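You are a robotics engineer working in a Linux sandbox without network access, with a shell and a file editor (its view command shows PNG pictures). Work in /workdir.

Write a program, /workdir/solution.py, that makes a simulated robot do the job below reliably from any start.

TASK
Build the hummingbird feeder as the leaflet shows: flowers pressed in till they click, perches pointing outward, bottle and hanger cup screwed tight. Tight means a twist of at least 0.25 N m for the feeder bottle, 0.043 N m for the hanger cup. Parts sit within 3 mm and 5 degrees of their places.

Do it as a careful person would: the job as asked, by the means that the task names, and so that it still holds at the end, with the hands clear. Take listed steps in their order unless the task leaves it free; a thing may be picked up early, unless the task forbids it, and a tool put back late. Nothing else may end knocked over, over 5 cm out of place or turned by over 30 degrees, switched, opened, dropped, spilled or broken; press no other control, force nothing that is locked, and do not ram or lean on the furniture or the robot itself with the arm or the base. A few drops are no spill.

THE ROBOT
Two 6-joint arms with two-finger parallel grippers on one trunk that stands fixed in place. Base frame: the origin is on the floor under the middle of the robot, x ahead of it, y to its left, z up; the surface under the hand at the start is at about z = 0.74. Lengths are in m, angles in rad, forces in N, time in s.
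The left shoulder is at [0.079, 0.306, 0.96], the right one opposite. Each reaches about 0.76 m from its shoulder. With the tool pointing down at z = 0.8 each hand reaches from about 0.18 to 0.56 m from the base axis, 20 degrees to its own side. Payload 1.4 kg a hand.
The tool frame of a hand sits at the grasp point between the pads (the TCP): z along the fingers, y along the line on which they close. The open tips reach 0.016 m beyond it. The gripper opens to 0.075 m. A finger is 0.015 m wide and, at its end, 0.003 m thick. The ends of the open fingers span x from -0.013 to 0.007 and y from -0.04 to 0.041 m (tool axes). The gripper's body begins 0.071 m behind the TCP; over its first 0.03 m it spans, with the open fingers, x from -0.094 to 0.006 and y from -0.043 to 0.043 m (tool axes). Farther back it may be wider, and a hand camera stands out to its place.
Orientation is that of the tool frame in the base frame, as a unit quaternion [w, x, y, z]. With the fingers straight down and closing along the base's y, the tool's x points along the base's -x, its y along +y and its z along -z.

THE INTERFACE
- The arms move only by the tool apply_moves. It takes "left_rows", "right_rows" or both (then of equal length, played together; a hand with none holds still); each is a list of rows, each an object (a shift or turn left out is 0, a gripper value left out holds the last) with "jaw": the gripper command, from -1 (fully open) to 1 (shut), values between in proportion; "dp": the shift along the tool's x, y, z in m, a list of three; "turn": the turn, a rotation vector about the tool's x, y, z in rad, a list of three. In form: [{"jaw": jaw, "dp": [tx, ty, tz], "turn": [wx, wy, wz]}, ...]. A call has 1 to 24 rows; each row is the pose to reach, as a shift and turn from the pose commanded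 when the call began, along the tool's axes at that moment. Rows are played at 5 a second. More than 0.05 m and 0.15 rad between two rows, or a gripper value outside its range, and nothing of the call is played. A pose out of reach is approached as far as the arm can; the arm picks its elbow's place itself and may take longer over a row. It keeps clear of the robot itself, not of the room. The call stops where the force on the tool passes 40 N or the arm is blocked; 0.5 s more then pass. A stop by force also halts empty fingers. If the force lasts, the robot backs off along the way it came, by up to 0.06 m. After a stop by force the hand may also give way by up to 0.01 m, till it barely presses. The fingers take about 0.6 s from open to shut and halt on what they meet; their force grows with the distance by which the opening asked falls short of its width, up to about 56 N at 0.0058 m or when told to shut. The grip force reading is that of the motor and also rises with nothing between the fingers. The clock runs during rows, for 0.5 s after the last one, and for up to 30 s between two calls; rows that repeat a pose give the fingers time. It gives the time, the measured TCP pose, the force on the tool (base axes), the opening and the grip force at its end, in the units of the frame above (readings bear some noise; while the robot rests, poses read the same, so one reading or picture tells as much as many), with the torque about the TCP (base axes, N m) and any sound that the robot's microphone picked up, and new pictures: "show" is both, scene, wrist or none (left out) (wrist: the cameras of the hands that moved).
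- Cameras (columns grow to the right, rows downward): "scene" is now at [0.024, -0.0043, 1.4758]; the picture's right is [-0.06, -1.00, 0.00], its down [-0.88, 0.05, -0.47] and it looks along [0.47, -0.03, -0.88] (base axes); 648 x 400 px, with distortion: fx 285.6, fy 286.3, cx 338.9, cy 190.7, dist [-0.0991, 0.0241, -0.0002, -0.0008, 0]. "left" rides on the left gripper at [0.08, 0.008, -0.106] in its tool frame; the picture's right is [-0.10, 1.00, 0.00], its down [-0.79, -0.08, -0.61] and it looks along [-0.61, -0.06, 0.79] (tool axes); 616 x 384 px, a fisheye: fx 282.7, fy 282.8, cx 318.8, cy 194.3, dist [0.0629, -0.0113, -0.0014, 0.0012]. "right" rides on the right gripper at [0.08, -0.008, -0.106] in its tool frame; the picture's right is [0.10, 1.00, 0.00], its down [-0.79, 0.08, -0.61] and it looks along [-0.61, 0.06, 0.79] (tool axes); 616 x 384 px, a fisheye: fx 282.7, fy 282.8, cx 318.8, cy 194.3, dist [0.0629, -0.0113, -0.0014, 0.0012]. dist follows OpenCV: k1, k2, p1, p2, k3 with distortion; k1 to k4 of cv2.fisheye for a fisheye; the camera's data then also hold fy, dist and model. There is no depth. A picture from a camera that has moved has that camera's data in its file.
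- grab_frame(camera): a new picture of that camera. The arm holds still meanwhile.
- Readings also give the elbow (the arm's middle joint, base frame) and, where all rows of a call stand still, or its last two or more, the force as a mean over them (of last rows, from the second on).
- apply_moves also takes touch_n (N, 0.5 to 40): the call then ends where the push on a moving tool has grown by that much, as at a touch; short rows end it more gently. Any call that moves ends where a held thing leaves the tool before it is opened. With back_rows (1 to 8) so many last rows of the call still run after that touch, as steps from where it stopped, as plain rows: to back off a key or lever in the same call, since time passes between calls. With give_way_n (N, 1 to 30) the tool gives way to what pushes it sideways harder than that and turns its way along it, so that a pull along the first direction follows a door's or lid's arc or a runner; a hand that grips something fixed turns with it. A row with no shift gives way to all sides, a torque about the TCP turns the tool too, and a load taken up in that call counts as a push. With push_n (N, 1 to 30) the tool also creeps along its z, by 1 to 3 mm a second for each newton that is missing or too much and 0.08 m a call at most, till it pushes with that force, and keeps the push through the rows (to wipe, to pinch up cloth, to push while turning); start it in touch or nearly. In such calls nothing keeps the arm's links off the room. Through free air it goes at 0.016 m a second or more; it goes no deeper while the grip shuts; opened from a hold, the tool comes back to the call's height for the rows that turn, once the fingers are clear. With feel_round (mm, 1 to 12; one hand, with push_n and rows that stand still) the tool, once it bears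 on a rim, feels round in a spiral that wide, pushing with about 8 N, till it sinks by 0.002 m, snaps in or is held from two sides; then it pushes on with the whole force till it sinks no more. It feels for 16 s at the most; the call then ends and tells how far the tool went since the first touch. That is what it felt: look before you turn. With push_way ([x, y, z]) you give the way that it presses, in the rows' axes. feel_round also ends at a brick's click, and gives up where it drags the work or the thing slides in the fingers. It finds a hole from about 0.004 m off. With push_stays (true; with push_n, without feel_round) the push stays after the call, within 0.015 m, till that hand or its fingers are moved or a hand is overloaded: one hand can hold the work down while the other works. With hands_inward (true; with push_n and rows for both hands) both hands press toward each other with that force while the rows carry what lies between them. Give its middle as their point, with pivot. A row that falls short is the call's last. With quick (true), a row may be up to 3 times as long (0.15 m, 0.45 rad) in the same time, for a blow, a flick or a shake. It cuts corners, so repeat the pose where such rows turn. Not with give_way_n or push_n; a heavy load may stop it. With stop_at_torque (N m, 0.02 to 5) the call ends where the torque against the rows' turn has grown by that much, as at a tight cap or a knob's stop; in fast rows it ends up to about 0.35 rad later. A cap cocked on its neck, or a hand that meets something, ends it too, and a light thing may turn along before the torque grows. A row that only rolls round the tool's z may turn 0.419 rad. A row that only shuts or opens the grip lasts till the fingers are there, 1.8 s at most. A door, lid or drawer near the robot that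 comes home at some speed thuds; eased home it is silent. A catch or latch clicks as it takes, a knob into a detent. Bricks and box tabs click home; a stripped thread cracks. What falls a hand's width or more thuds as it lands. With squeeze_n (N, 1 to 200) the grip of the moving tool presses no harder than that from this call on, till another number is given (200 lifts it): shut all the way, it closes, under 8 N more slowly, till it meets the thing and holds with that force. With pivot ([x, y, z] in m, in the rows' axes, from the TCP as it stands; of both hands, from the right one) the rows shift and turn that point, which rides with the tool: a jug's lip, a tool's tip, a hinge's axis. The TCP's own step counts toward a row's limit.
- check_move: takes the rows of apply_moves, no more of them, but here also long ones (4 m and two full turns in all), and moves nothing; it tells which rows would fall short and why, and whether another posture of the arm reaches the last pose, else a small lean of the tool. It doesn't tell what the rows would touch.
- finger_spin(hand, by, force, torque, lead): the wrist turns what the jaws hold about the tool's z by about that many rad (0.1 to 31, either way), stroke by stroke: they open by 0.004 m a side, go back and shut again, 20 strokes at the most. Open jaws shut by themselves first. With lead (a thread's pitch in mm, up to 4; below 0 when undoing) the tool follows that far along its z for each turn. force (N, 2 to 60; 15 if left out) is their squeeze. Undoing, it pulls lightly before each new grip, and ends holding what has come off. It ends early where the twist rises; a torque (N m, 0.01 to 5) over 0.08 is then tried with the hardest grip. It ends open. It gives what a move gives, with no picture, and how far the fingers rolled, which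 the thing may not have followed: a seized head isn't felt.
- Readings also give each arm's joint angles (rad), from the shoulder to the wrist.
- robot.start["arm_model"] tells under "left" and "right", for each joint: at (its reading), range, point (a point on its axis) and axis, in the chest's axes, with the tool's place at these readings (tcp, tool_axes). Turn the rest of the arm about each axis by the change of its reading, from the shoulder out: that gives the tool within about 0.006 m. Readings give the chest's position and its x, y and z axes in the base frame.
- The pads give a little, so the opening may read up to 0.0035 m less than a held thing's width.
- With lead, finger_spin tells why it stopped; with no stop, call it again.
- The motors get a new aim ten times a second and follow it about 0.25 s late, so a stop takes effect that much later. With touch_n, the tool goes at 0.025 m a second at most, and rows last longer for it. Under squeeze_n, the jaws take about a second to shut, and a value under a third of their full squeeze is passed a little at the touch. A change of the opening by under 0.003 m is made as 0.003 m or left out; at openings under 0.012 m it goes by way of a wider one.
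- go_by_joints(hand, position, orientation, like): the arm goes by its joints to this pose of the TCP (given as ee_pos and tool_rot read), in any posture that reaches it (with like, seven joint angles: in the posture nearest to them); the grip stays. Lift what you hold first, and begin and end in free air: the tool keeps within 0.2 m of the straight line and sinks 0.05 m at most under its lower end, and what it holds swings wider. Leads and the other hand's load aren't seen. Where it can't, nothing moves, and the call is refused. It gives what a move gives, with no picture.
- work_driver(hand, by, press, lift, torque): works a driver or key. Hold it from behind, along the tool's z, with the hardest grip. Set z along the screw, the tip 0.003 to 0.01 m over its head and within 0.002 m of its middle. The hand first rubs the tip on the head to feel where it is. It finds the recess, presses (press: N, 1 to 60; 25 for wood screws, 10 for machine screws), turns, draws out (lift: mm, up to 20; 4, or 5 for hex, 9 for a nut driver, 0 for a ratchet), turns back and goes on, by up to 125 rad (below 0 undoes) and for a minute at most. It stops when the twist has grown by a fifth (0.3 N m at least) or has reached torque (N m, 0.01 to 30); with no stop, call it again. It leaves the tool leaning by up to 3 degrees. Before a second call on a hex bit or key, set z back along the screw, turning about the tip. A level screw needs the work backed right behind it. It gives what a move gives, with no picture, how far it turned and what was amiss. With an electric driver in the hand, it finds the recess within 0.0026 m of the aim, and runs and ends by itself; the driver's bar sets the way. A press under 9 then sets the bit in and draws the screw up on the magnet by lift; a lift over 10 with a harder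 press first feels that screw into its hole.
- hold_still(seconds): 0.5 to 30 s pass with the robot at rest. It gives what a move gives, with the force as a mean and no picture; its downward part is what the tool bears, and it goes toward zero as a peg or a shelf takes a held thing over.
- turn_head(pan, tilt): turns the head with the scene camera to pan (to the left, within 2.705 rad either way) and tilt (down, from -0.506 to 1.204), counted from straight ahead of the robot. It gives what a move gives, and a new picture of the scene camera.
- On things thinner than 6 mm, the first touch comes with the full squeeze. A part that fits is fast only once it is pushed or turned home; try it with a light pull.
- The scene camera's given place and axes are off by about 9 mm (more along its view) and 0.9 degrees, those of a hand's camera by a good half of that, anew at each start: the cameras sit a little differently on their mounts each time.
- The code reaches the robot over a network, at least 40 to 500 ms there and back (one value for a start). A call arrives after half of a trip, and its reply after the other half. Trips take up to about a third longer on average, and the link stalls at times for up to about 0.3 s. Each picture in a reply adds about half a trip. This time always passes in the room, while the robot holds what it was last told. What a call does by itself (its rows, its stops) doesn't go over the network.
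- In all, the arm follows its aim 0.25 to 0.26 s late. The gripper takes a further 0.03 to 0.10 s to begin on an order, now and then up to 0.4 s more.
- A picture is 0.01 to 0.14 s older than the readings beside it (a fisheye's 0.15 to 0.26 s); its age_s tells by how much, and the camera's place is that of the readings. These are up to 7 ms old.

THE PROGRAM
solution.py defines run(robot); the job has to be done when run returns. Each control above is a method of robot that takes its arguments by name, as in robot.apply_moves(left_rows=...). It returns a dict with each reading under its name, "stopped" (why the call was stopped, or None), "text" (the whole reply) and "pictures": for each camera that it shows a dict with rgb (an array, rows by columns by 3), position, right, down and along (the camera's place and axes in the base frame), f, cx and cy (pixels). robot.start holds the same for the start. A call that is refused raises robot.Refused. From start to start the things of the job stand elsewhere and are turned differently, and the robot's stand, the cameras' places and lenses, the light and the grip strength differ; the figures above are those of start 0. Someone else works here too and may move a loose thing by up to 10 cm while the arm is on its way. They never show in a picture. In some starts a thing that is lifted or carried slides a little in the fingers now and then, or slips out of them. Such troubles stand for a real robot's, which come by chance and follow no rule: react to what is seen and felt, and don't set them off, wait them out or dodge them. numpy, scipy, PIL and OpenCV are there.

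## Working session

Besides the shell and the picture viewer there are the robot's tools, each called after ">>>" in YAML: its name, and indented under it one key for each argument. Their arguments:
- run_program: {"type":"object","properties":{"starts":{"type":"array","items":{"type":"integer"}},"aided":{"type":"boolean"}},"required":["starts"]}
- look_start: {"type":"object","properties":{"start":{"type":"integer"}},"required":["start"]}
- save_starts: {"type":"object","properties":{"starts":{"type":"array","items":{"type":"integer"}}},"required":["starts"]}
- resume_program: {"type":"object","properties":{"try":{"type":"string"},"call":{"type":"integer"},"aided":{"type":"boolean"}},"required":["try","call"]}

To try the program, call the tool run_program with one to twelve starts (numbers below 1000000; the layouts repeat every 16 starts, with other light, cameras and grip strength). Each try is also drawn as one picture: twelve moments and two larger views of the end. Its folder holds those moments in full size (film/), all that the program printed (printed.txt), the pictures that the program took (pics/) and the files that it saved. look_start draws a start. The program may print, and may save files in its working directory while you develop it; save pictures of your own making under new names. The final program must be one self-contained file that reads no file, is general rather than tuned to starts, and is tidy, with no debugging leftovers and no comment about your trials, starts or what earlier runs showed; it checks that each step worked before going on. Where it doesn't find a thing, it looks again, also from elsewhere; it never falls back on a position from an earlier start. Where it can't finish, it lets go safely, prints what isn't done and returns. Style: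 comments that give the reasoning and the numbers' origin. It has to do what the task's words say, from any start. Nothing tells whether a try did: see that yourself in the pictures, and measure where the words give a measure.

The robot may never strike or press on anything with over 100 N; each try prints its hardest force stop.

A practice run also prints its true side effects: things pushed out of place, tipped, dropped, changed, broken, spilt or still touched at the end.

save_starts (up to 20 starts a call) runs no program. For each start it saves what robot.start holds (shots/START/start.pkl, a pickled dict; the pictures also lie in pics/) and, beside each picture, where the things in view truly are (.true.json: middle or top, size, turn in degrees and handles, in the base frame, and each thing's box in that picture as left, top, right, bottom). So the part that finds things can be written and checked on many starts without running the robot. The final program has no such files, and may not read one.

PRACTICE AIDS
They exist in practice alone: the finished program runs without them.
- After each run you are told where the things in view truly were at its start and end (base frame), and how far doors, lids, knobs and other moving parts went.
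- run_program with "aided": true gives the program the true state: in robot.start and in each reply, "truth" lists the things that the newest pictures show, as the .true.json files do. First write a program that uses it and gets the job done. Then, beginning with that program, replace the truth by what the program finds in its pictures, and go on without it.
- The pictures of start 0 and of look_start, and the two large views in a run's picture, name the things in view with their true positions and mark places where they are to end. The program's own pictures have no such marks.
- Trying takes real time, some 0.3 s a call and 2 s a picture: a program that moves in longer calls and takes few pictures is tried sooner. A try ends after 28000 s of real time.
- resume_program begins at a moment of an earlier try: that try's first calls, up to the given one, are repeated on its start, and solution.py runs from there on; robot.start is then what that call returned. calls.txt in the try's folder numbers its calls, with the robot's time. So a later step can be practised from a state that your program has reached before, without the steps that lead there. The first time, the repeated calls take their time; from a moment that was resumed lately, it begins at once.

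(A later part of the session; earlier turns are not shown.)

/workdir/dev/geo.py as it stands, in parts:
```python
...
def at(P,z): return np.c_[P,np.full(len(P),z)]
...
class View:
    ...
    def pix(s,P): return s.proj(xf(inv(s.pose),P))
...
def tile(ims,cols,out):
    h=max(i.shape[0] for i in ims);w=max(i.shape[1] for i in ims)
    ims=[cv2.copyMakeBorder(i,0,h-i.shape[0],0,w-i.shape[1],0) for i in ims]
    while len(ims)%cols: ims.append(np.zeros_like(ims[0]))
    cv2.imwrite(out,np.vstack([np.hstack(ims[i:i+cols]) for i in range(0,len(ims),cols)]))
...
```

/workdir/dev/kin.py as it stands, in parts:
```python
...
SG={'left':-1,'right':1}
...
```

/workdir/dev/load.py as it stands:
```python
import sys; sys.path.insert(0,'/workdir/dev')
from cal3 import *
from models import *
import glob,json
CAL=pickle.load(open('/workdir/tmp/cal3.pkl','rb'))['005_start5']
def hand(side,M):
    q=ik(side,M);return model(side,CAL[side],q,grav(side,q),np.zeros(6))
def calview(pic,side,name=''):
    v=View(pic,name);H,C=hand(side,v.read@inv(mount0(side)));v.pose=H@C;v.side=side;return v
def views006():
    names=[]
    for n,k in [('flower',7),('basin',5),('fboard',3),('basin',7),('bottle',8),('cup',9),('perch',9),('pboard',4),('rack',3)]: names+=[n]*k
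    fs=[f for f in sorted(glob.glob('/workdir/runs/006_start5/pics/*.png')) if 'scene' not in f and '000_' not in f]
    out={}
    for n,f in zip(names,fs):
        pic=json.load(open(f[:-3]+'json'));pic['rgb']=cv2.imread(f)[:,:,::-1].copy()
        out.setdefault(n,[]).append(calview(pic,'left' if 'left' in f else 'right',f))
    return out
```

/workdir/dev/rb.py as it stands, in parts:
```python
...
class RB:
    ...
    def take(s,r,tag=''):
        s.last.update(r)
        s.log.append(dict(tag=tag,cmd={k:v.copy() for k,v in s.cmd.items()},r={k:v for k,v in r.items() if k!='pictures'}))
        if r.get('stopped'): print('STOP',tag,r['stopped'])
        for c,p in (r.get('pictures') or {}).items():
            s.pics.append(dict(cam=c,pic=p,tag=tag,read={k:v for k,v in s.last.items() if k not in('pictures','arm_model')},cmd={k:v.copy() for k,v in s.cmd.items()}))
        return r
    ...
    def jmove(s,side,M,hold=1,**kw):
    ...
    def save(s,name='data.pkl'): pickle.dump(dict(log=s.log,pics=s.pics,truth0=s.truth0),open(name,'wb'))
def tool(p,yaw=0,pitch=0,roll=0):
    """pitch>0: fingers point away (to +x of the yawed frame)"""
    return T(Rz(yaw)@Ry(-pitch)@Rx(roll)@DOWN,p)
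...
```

View /workdir/tmp/perch.png

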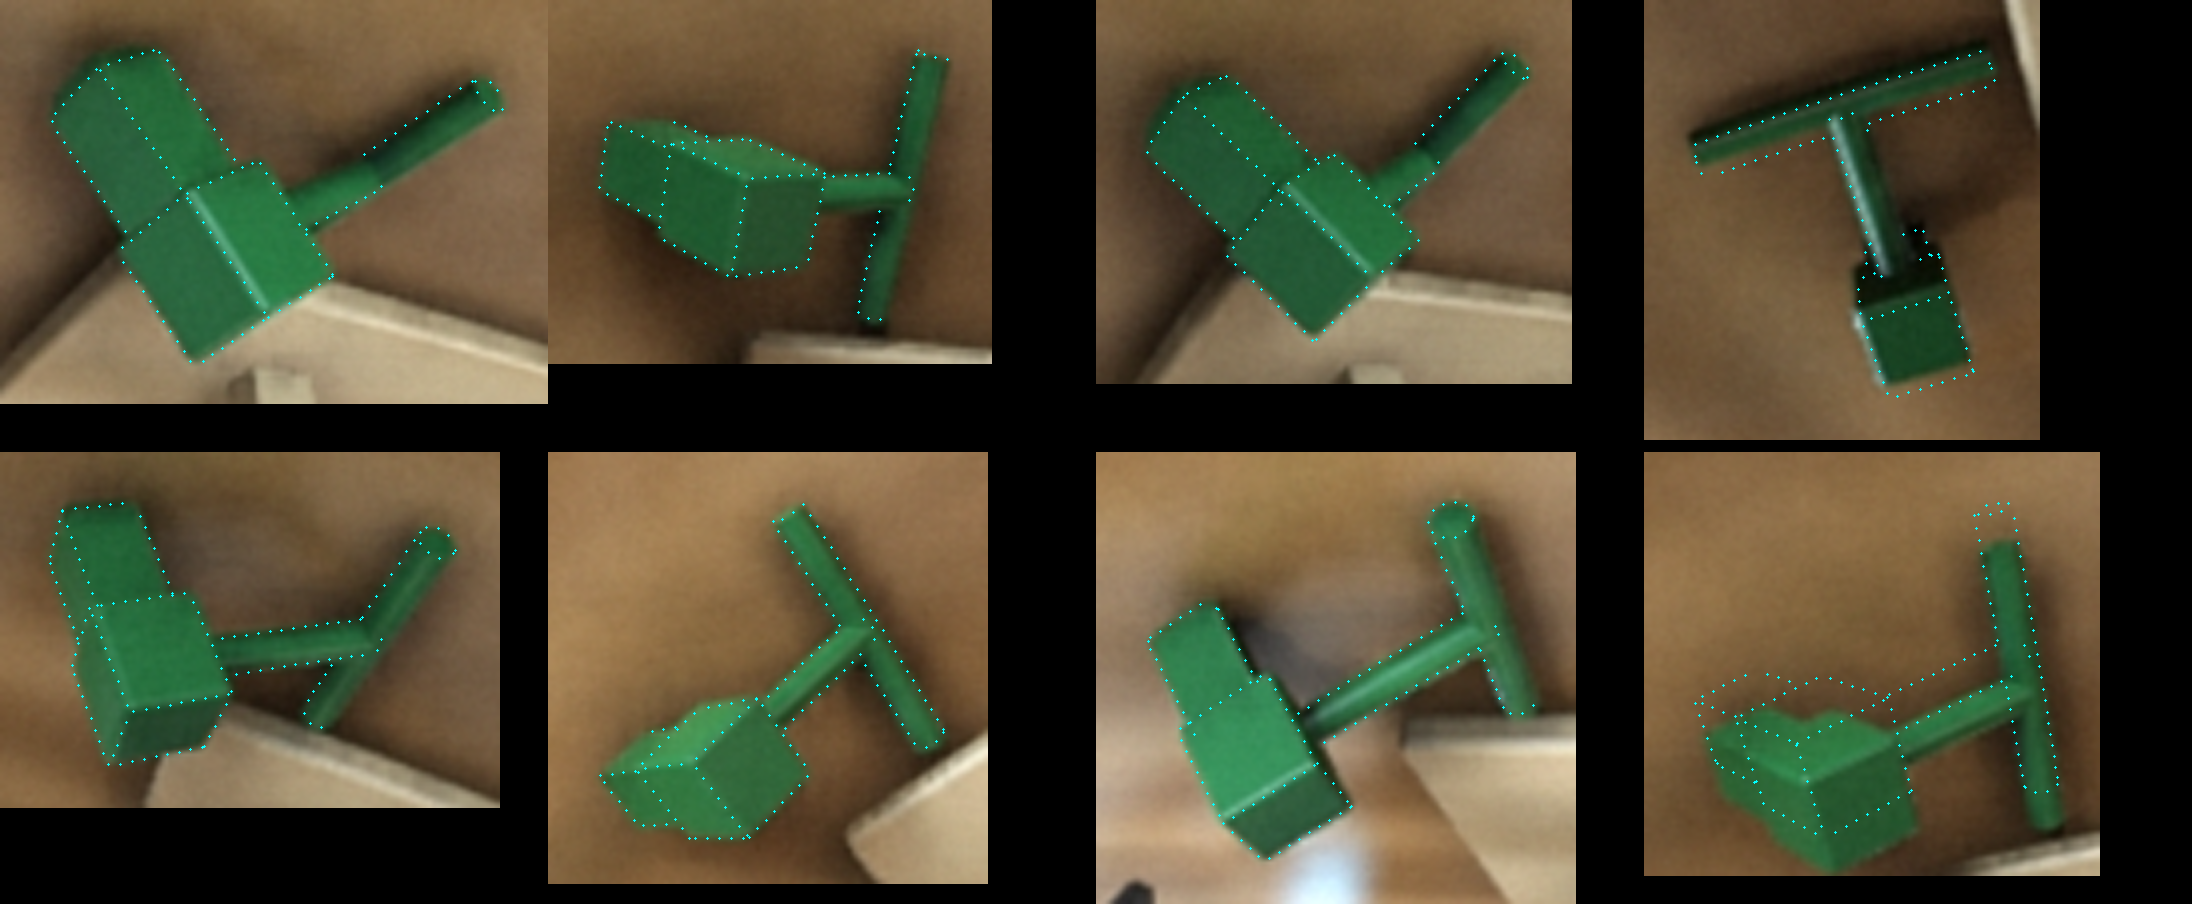

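View /workdir/tmp/basin.png

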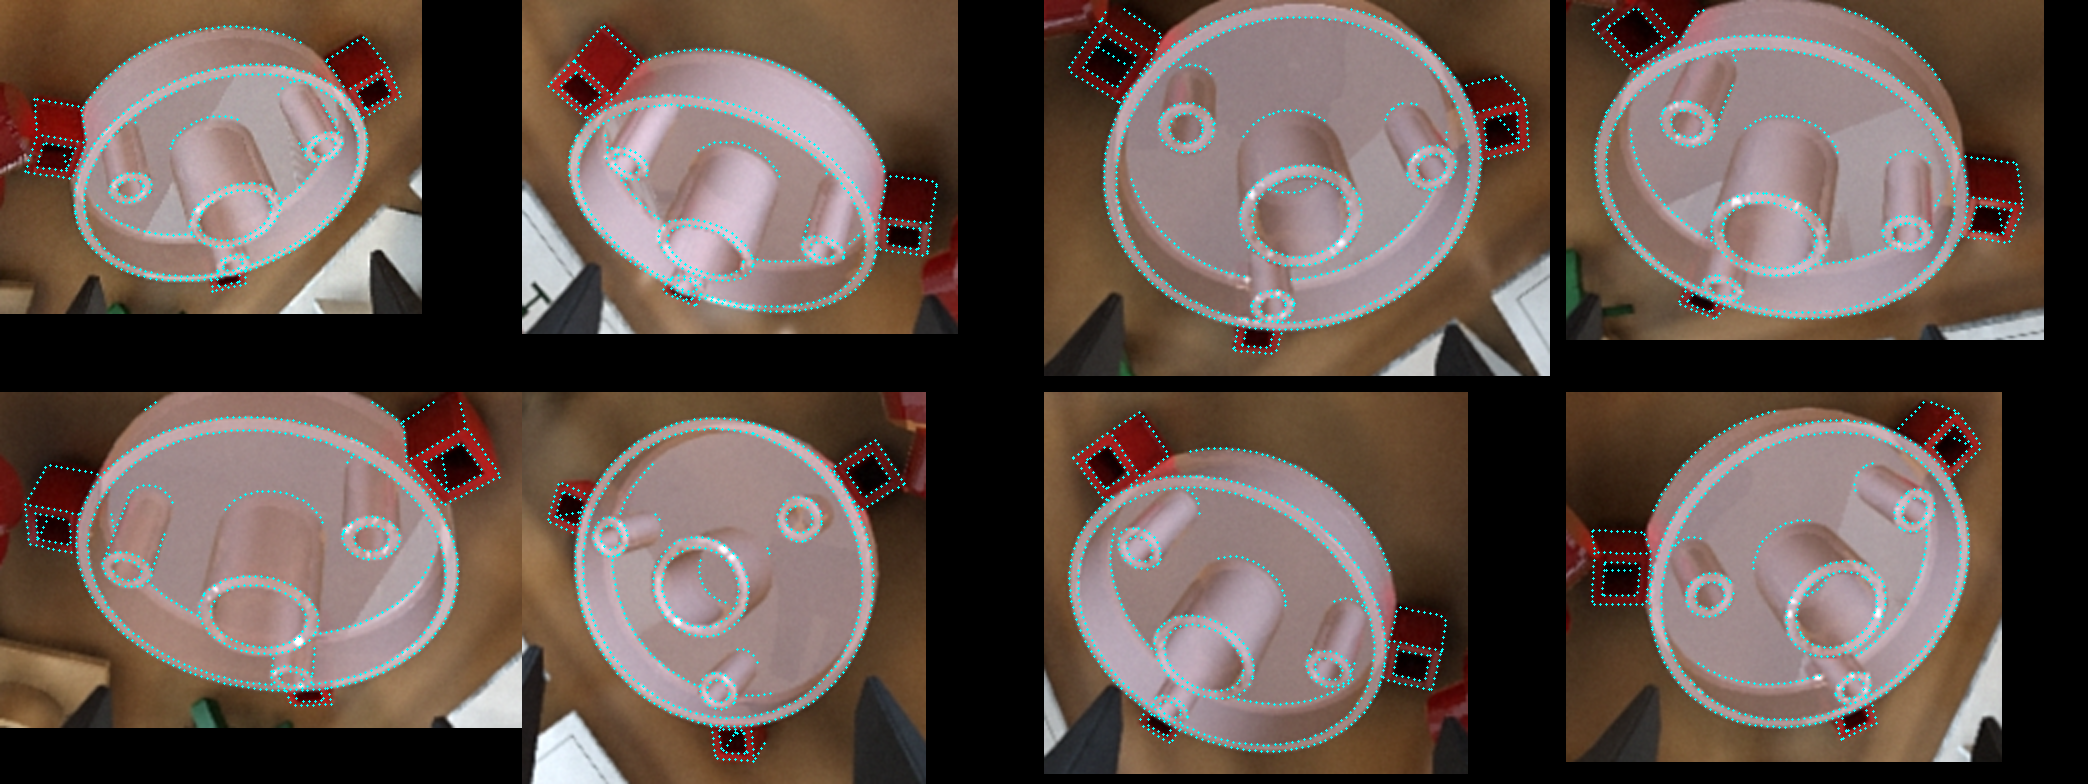

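```bash
cd /workdir; cat dev/dims.py; ls runs/003*/pics runs/004_start7/pics | head -60; ls pics; cat runs/008*/calls.txt | tail -12
```

```text
import sys; sys.path.insert(0,'dev')
from load import *
from dimfit import *
def masks(v):
    L=np.log(v.img+4);a=L[...,0]-L[...,1];b=L[...,1]-L[...,2]
    return dict(red=(a-b>0.4),yellow=(b-a>0.6)&(a>-0.1),green=(a<-0.1)&(b>0.15),copper=(a+b>1.15)&(abs(a-b)<0.5))
def sil(v,m,P):
    im=np.zeros(v.rgb.shape[:2],np.uint8);u=(v.pix(xf(P,m.V))*16).astype(np.int32)
    for t in u[m.F]: cv2.fillConvexPoly(im,t,1,8,4)
    return im>0
def best(vs,m,col,cands):
    ms=[masks(v)[col] for v in vs];sc=[sum((2.*k[sil(v,m,P)]-1).sum() for v,k in zip(vs,ms)) for P in cands];return cands[int(np.argmax(sc))]
V=views006()
def occ(v): return [(FING,v.pose@inv(nudge(mount0(v.side),CAL[v.side][6:12])))]
FING=fingers(**{'width': 75.0, 'z0': 14.81, 'xa': 7.53, 'xb': 7.75, 'm0': -3.83, 'm1': -11.79, 'm2': -19.98, 'm3': -28.33, 'm4': -37.24, 'm5': -45.66, 'm6': -62.16, 'm7': -96.33, 't0': 3.0, 't1': 4.02, 't2': 5.53, 't3': 7.07, 't4': 11.07, 't5': 15.35, 't6': 20.45, 't7': 25.98, 'i0': 0.0, 'i7': 3.85})
W=T(Rz(-0.0185),[0,0,0]);W[:3,3]=np.array([0.274-0.0102,0.066+0.0008,0])-W[:3,:3]@[0.274,0.066,0]
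sched=[(10,0)]*4+[(7,0)]*3+[(5,1)]*4+[(3,1)]*4+[(2,1)]*4
name=sys.argv[1]
if name=='flower':
    build=flower;P=best(V[name][:2],flower(),'yellow',[W@T(Rz(a),[0.386,0.08,0.74]) for a in np.arange(0,1.05,.1)]);z=5
if name=='basin':
    build=basin;P=W@T(Rz(np.pi),[0.4255,-0.17,0.74]);z=2
if name=='bottle':
    build=bottle;P=best(V[name][:2],bottle(),'red',[W@T(Rz(a)@Ry(np.pi/2),[0.29,-0.201,0.768])@T(p=[0,0,-0.0735]) for a in np.radians([132,-48])]);z=2
if name=='cup':
    build=cup;P=best(V[name][:2],cup(),'copper',[W@T(Rz(a)@Ry(np.pi/2)@Rz(b),[0.261,-0.406,0.763])@T(p=[0,0,-0.0295]) for a in np.arange(0,6.3,.2) for b in (0,.8,1.6,2.4)]);z=3.3
if name=='perch':
    build=perch;P=best(V[name][:2],perch(),'green',[W@T(Rz(np.radians(87)+a)@Ry(np.radians(34)),[0.389,-0.544,0.747])@T(p=[-0.015+dx,0,-0.017]) for a in np.arange(4)*np.pi/2 for dx in(-.004,0,.004)]);z=4
par=defaults(build);par.update(eval(sys.argv[2]) if len(sys.argv)>2 else {})
free=[k for k in par if k not in('s0',)]
par,P,ps=dimfit2(build,par,free,V[name],P,sched,occ=occ,vs=(0.001,0.004),only=(lambda c:(c['co']!=c['ci'])) if name in('bottle',) else None)
m=build(**par);print(P[:3,3],np.degrees(Rot.from_matrix(P[:3,:3]).as_euler('ZYX')),'size',np.ptp(m.V,axis=0)*1e3,'zmin',xf(P,m.V)[:,2].min())
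tile([draw(v,[(m,p)],z) for v,p in list(zip(V[name],ps))[-8:]],4,f'tmp/{name}.png')
runs/003_start7/pics:
000_left.json
000_left.png
000_right.json
000_right.png
000_scene.json
000_scene.png
001_right.json
001_right.png
002_left.json
002_left.png
009_right.json
009_right.png
010_scene.json
010_scene.png

runs/004_start7/pics:
000_left.json
000_left.png
000_right.json
000_right.png
000_scene.json
000_scene.png
001_scene.json
001_scene.png
006_left.json
006_left.png
012_left.json
012_left.png
017_left.json
017_left.png
022_left.json
022_left.png
026_left.json
026_left.png
031_left.json
031_left.png
036_left.json
036_left.png
041_left.json
041_left.png
046_left.json
046_left.png
051_left.json
051_left.png
055_left.json
055_left.png
060_left.json
060_left.png
065_left.json
065_left.png
070_left.json
070_left.png
075_left.json
075_left.png
080_left.json
080_left.png
088_right.json
088_right.png
093_right.json
40 49.2 s apply_moves
41 50.2 s apply_moves
42 51.5 s apply_moves
43 55.3 s apply_moves
44 59.1 s apply_moves
45 59.3 s check_move
46 59.4 s check_move
47 59.5 s check_move
48 59.6 s check_move
49 59.8 s check_move
50 59.9 s check_move
51 60.0 s check_move
```

```bash
cd /workdir
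cat > /tmp/v.py <<'E'
import sys; sys.path.insert(0,'/workdir/dev')
from load import *
V=views006()
tile([v.rgb[:,:,::-1] for v in V['fboard']+V['pboard'][:3]+V['rack']],3,'/workdir/tmp/a.png')
E
python /tmp/v.py
```

```text
(no output)
```

View /workdir/tmp/a.png

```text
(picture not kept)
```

```bash
cd /workdir; cat > /tmp/v.py <<'E'
import sys; sys.path.insert(0,'/workdir/dev')
from geo import *
import pickle,json
np.set_printoptions(precision=2,suppress=True,linewidth=190)
ims=[]
for s in range(16):
    d=pickle.load(open(f'/workdir/shots/{s}/start.pkl','rb'))
    t=json.load(open(f'/workdir/shots/{s}/pics/000_scene.true.json'))['things']
    x0=[x for x in t if x['name']=='water filter leaflet'][0]['centre'][0]-0.096
    row=[]
    for cam in('scene','left','right'):
        v=View(d['pictures'][cam]);g=np.stack(np.meshgrid(np.arange(x0-.29,x0-.02,.005),np.arange(-.55,.36,.005)),-1).reshape(-1,2)
        u=v.pix(at(g,.74)).round().astype(int);ok=(u>=0).all(1)&(u<v.rgb.shape[1::-1]).all(1);c=v.img[u[ok,1],u[ok,0]]
        L=np.log(c+4);a=L[:,0]-L[:,1];b=L[:,1]-L[:,2];k=(a>.12)&(a<.55)&(b>.2)&(b<.75)
        row.append(np.r_[np.median(a[k]),np.median(b[k]),np.median(c[k,1]),k.mean()])
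    print(s,*row)
    v=View(d['pictures']['scene']);X,Y=np.meshgrid(np.arange(.75,.1,-.0025),np.arange(.5,-.7,-.0025),indexing='ij')
    u=v.pix(np.stack([X,Y,X*0+.74],-1)).astype(np.float32);ims.append(cv2.remap(v.rgb,u[...,0],u[...,1],cv2.INTER_CUBIC)[:,:,::-1])
tile(ims,4,'/workdir/tmp/a.png')
E
python /tmp/v.py
```

```text
0 [ 0.31  0.41 90.45  0.76] [ 0.32  0.43 91.14  0.54] [ 0.29  0.38 97.84  0.7 ]
1 [ 0.35  0.49 75.39  0.7 ] [ 0.31  0.39 80.75  0.74] [ 0.32  0.4  59.78  0.79]Traceback (most recent call last):
  File "/tmp/v.py", line 9, in <module>
    x0=[x for x in t if x['name']=='water filter leaflet'][0]['centre'][0]-0.096
       ~~~~~~~~~~~~~~~~~~~~~~~~~~~~~~~~~~~~~~~~~~~~~~~~~~~^^^
IndexError: list index out of range
```

View /workdir/tmp/a.png

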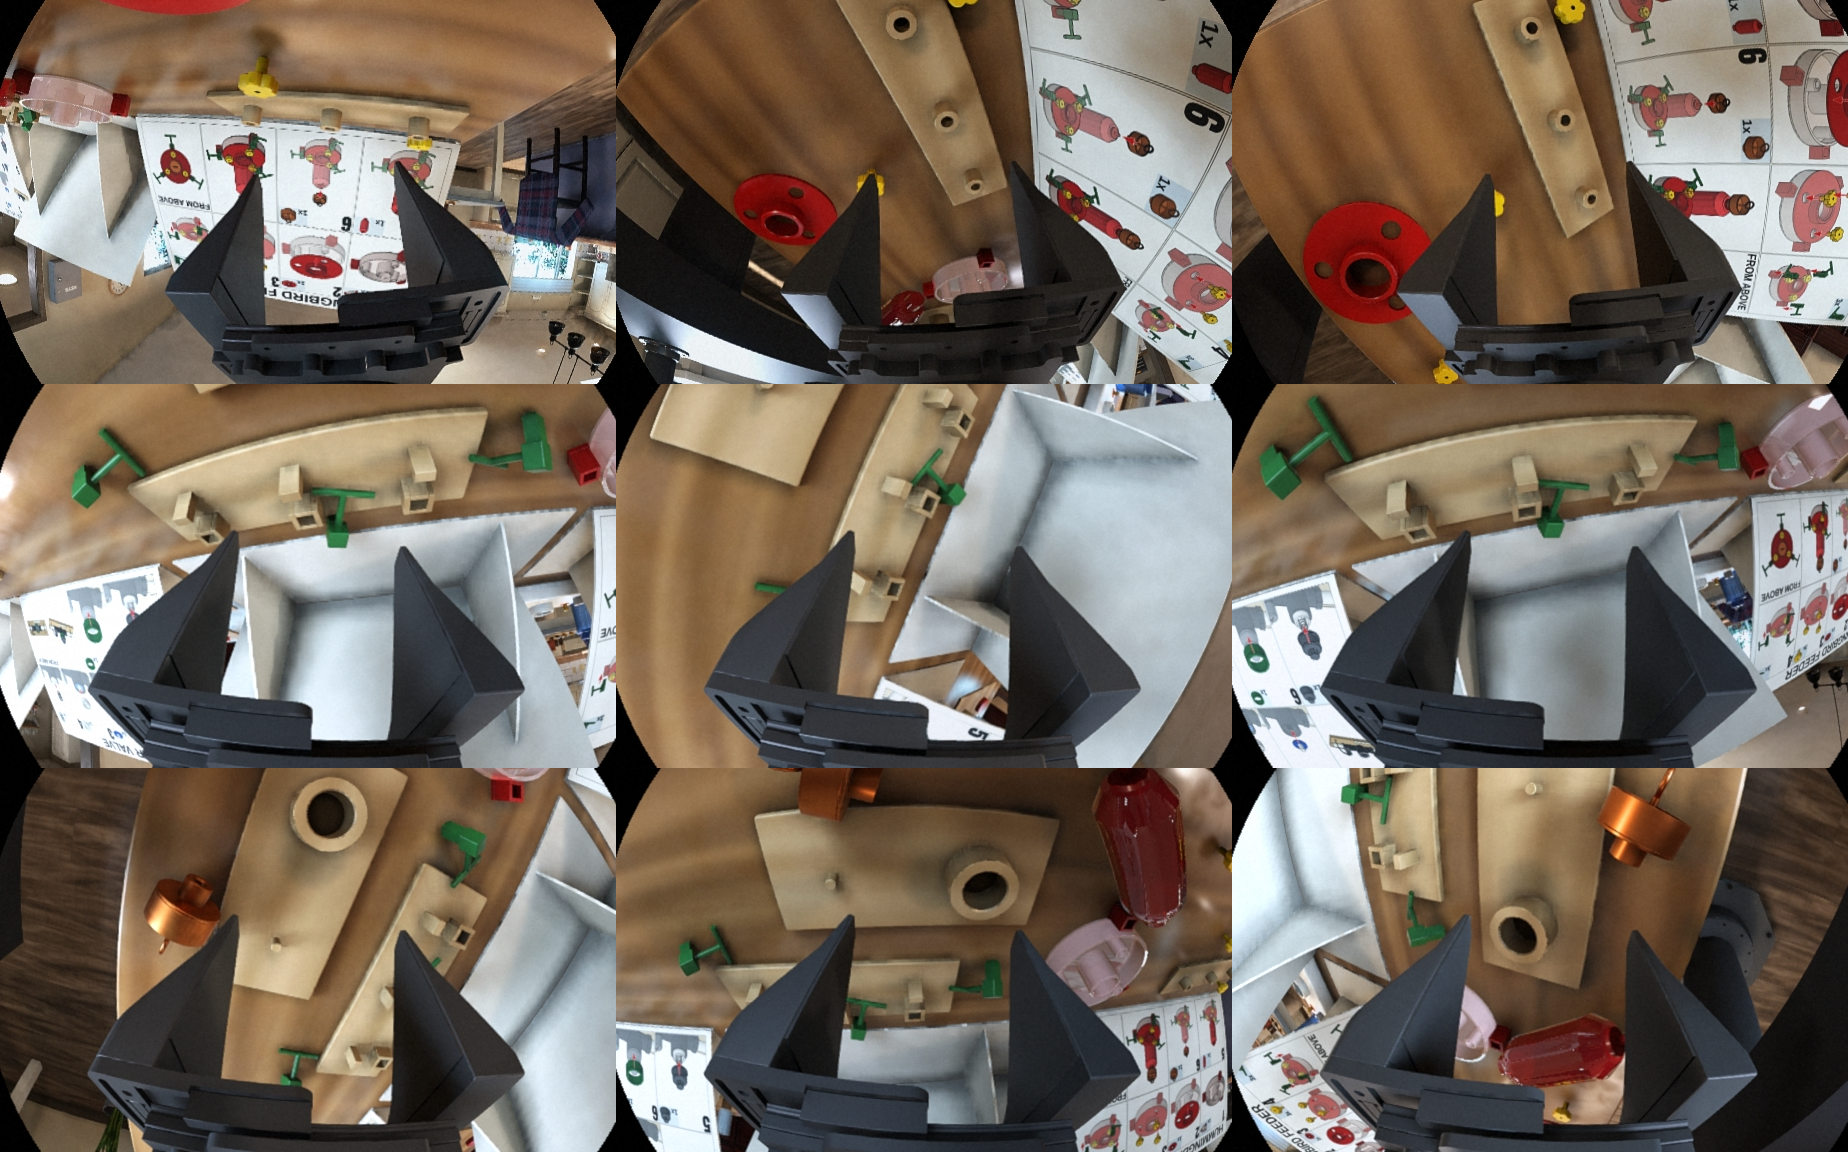

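```bash
cd /workdir; cat > solution.py <<'E'
import sys; sys.path.insert(0,'/workdir/dev')
from rb import *
def run(robot):
    R=RB(robot)
    for side in SG: R.jmove(side,tool([0.24,-0.47*SG[side],0.96],-0.5*SG[side]))
    R.take(robot.turn_head(pan=0.0,tilt=1.0),'scene')
    R.save()
E
```

```text
(no output)
```

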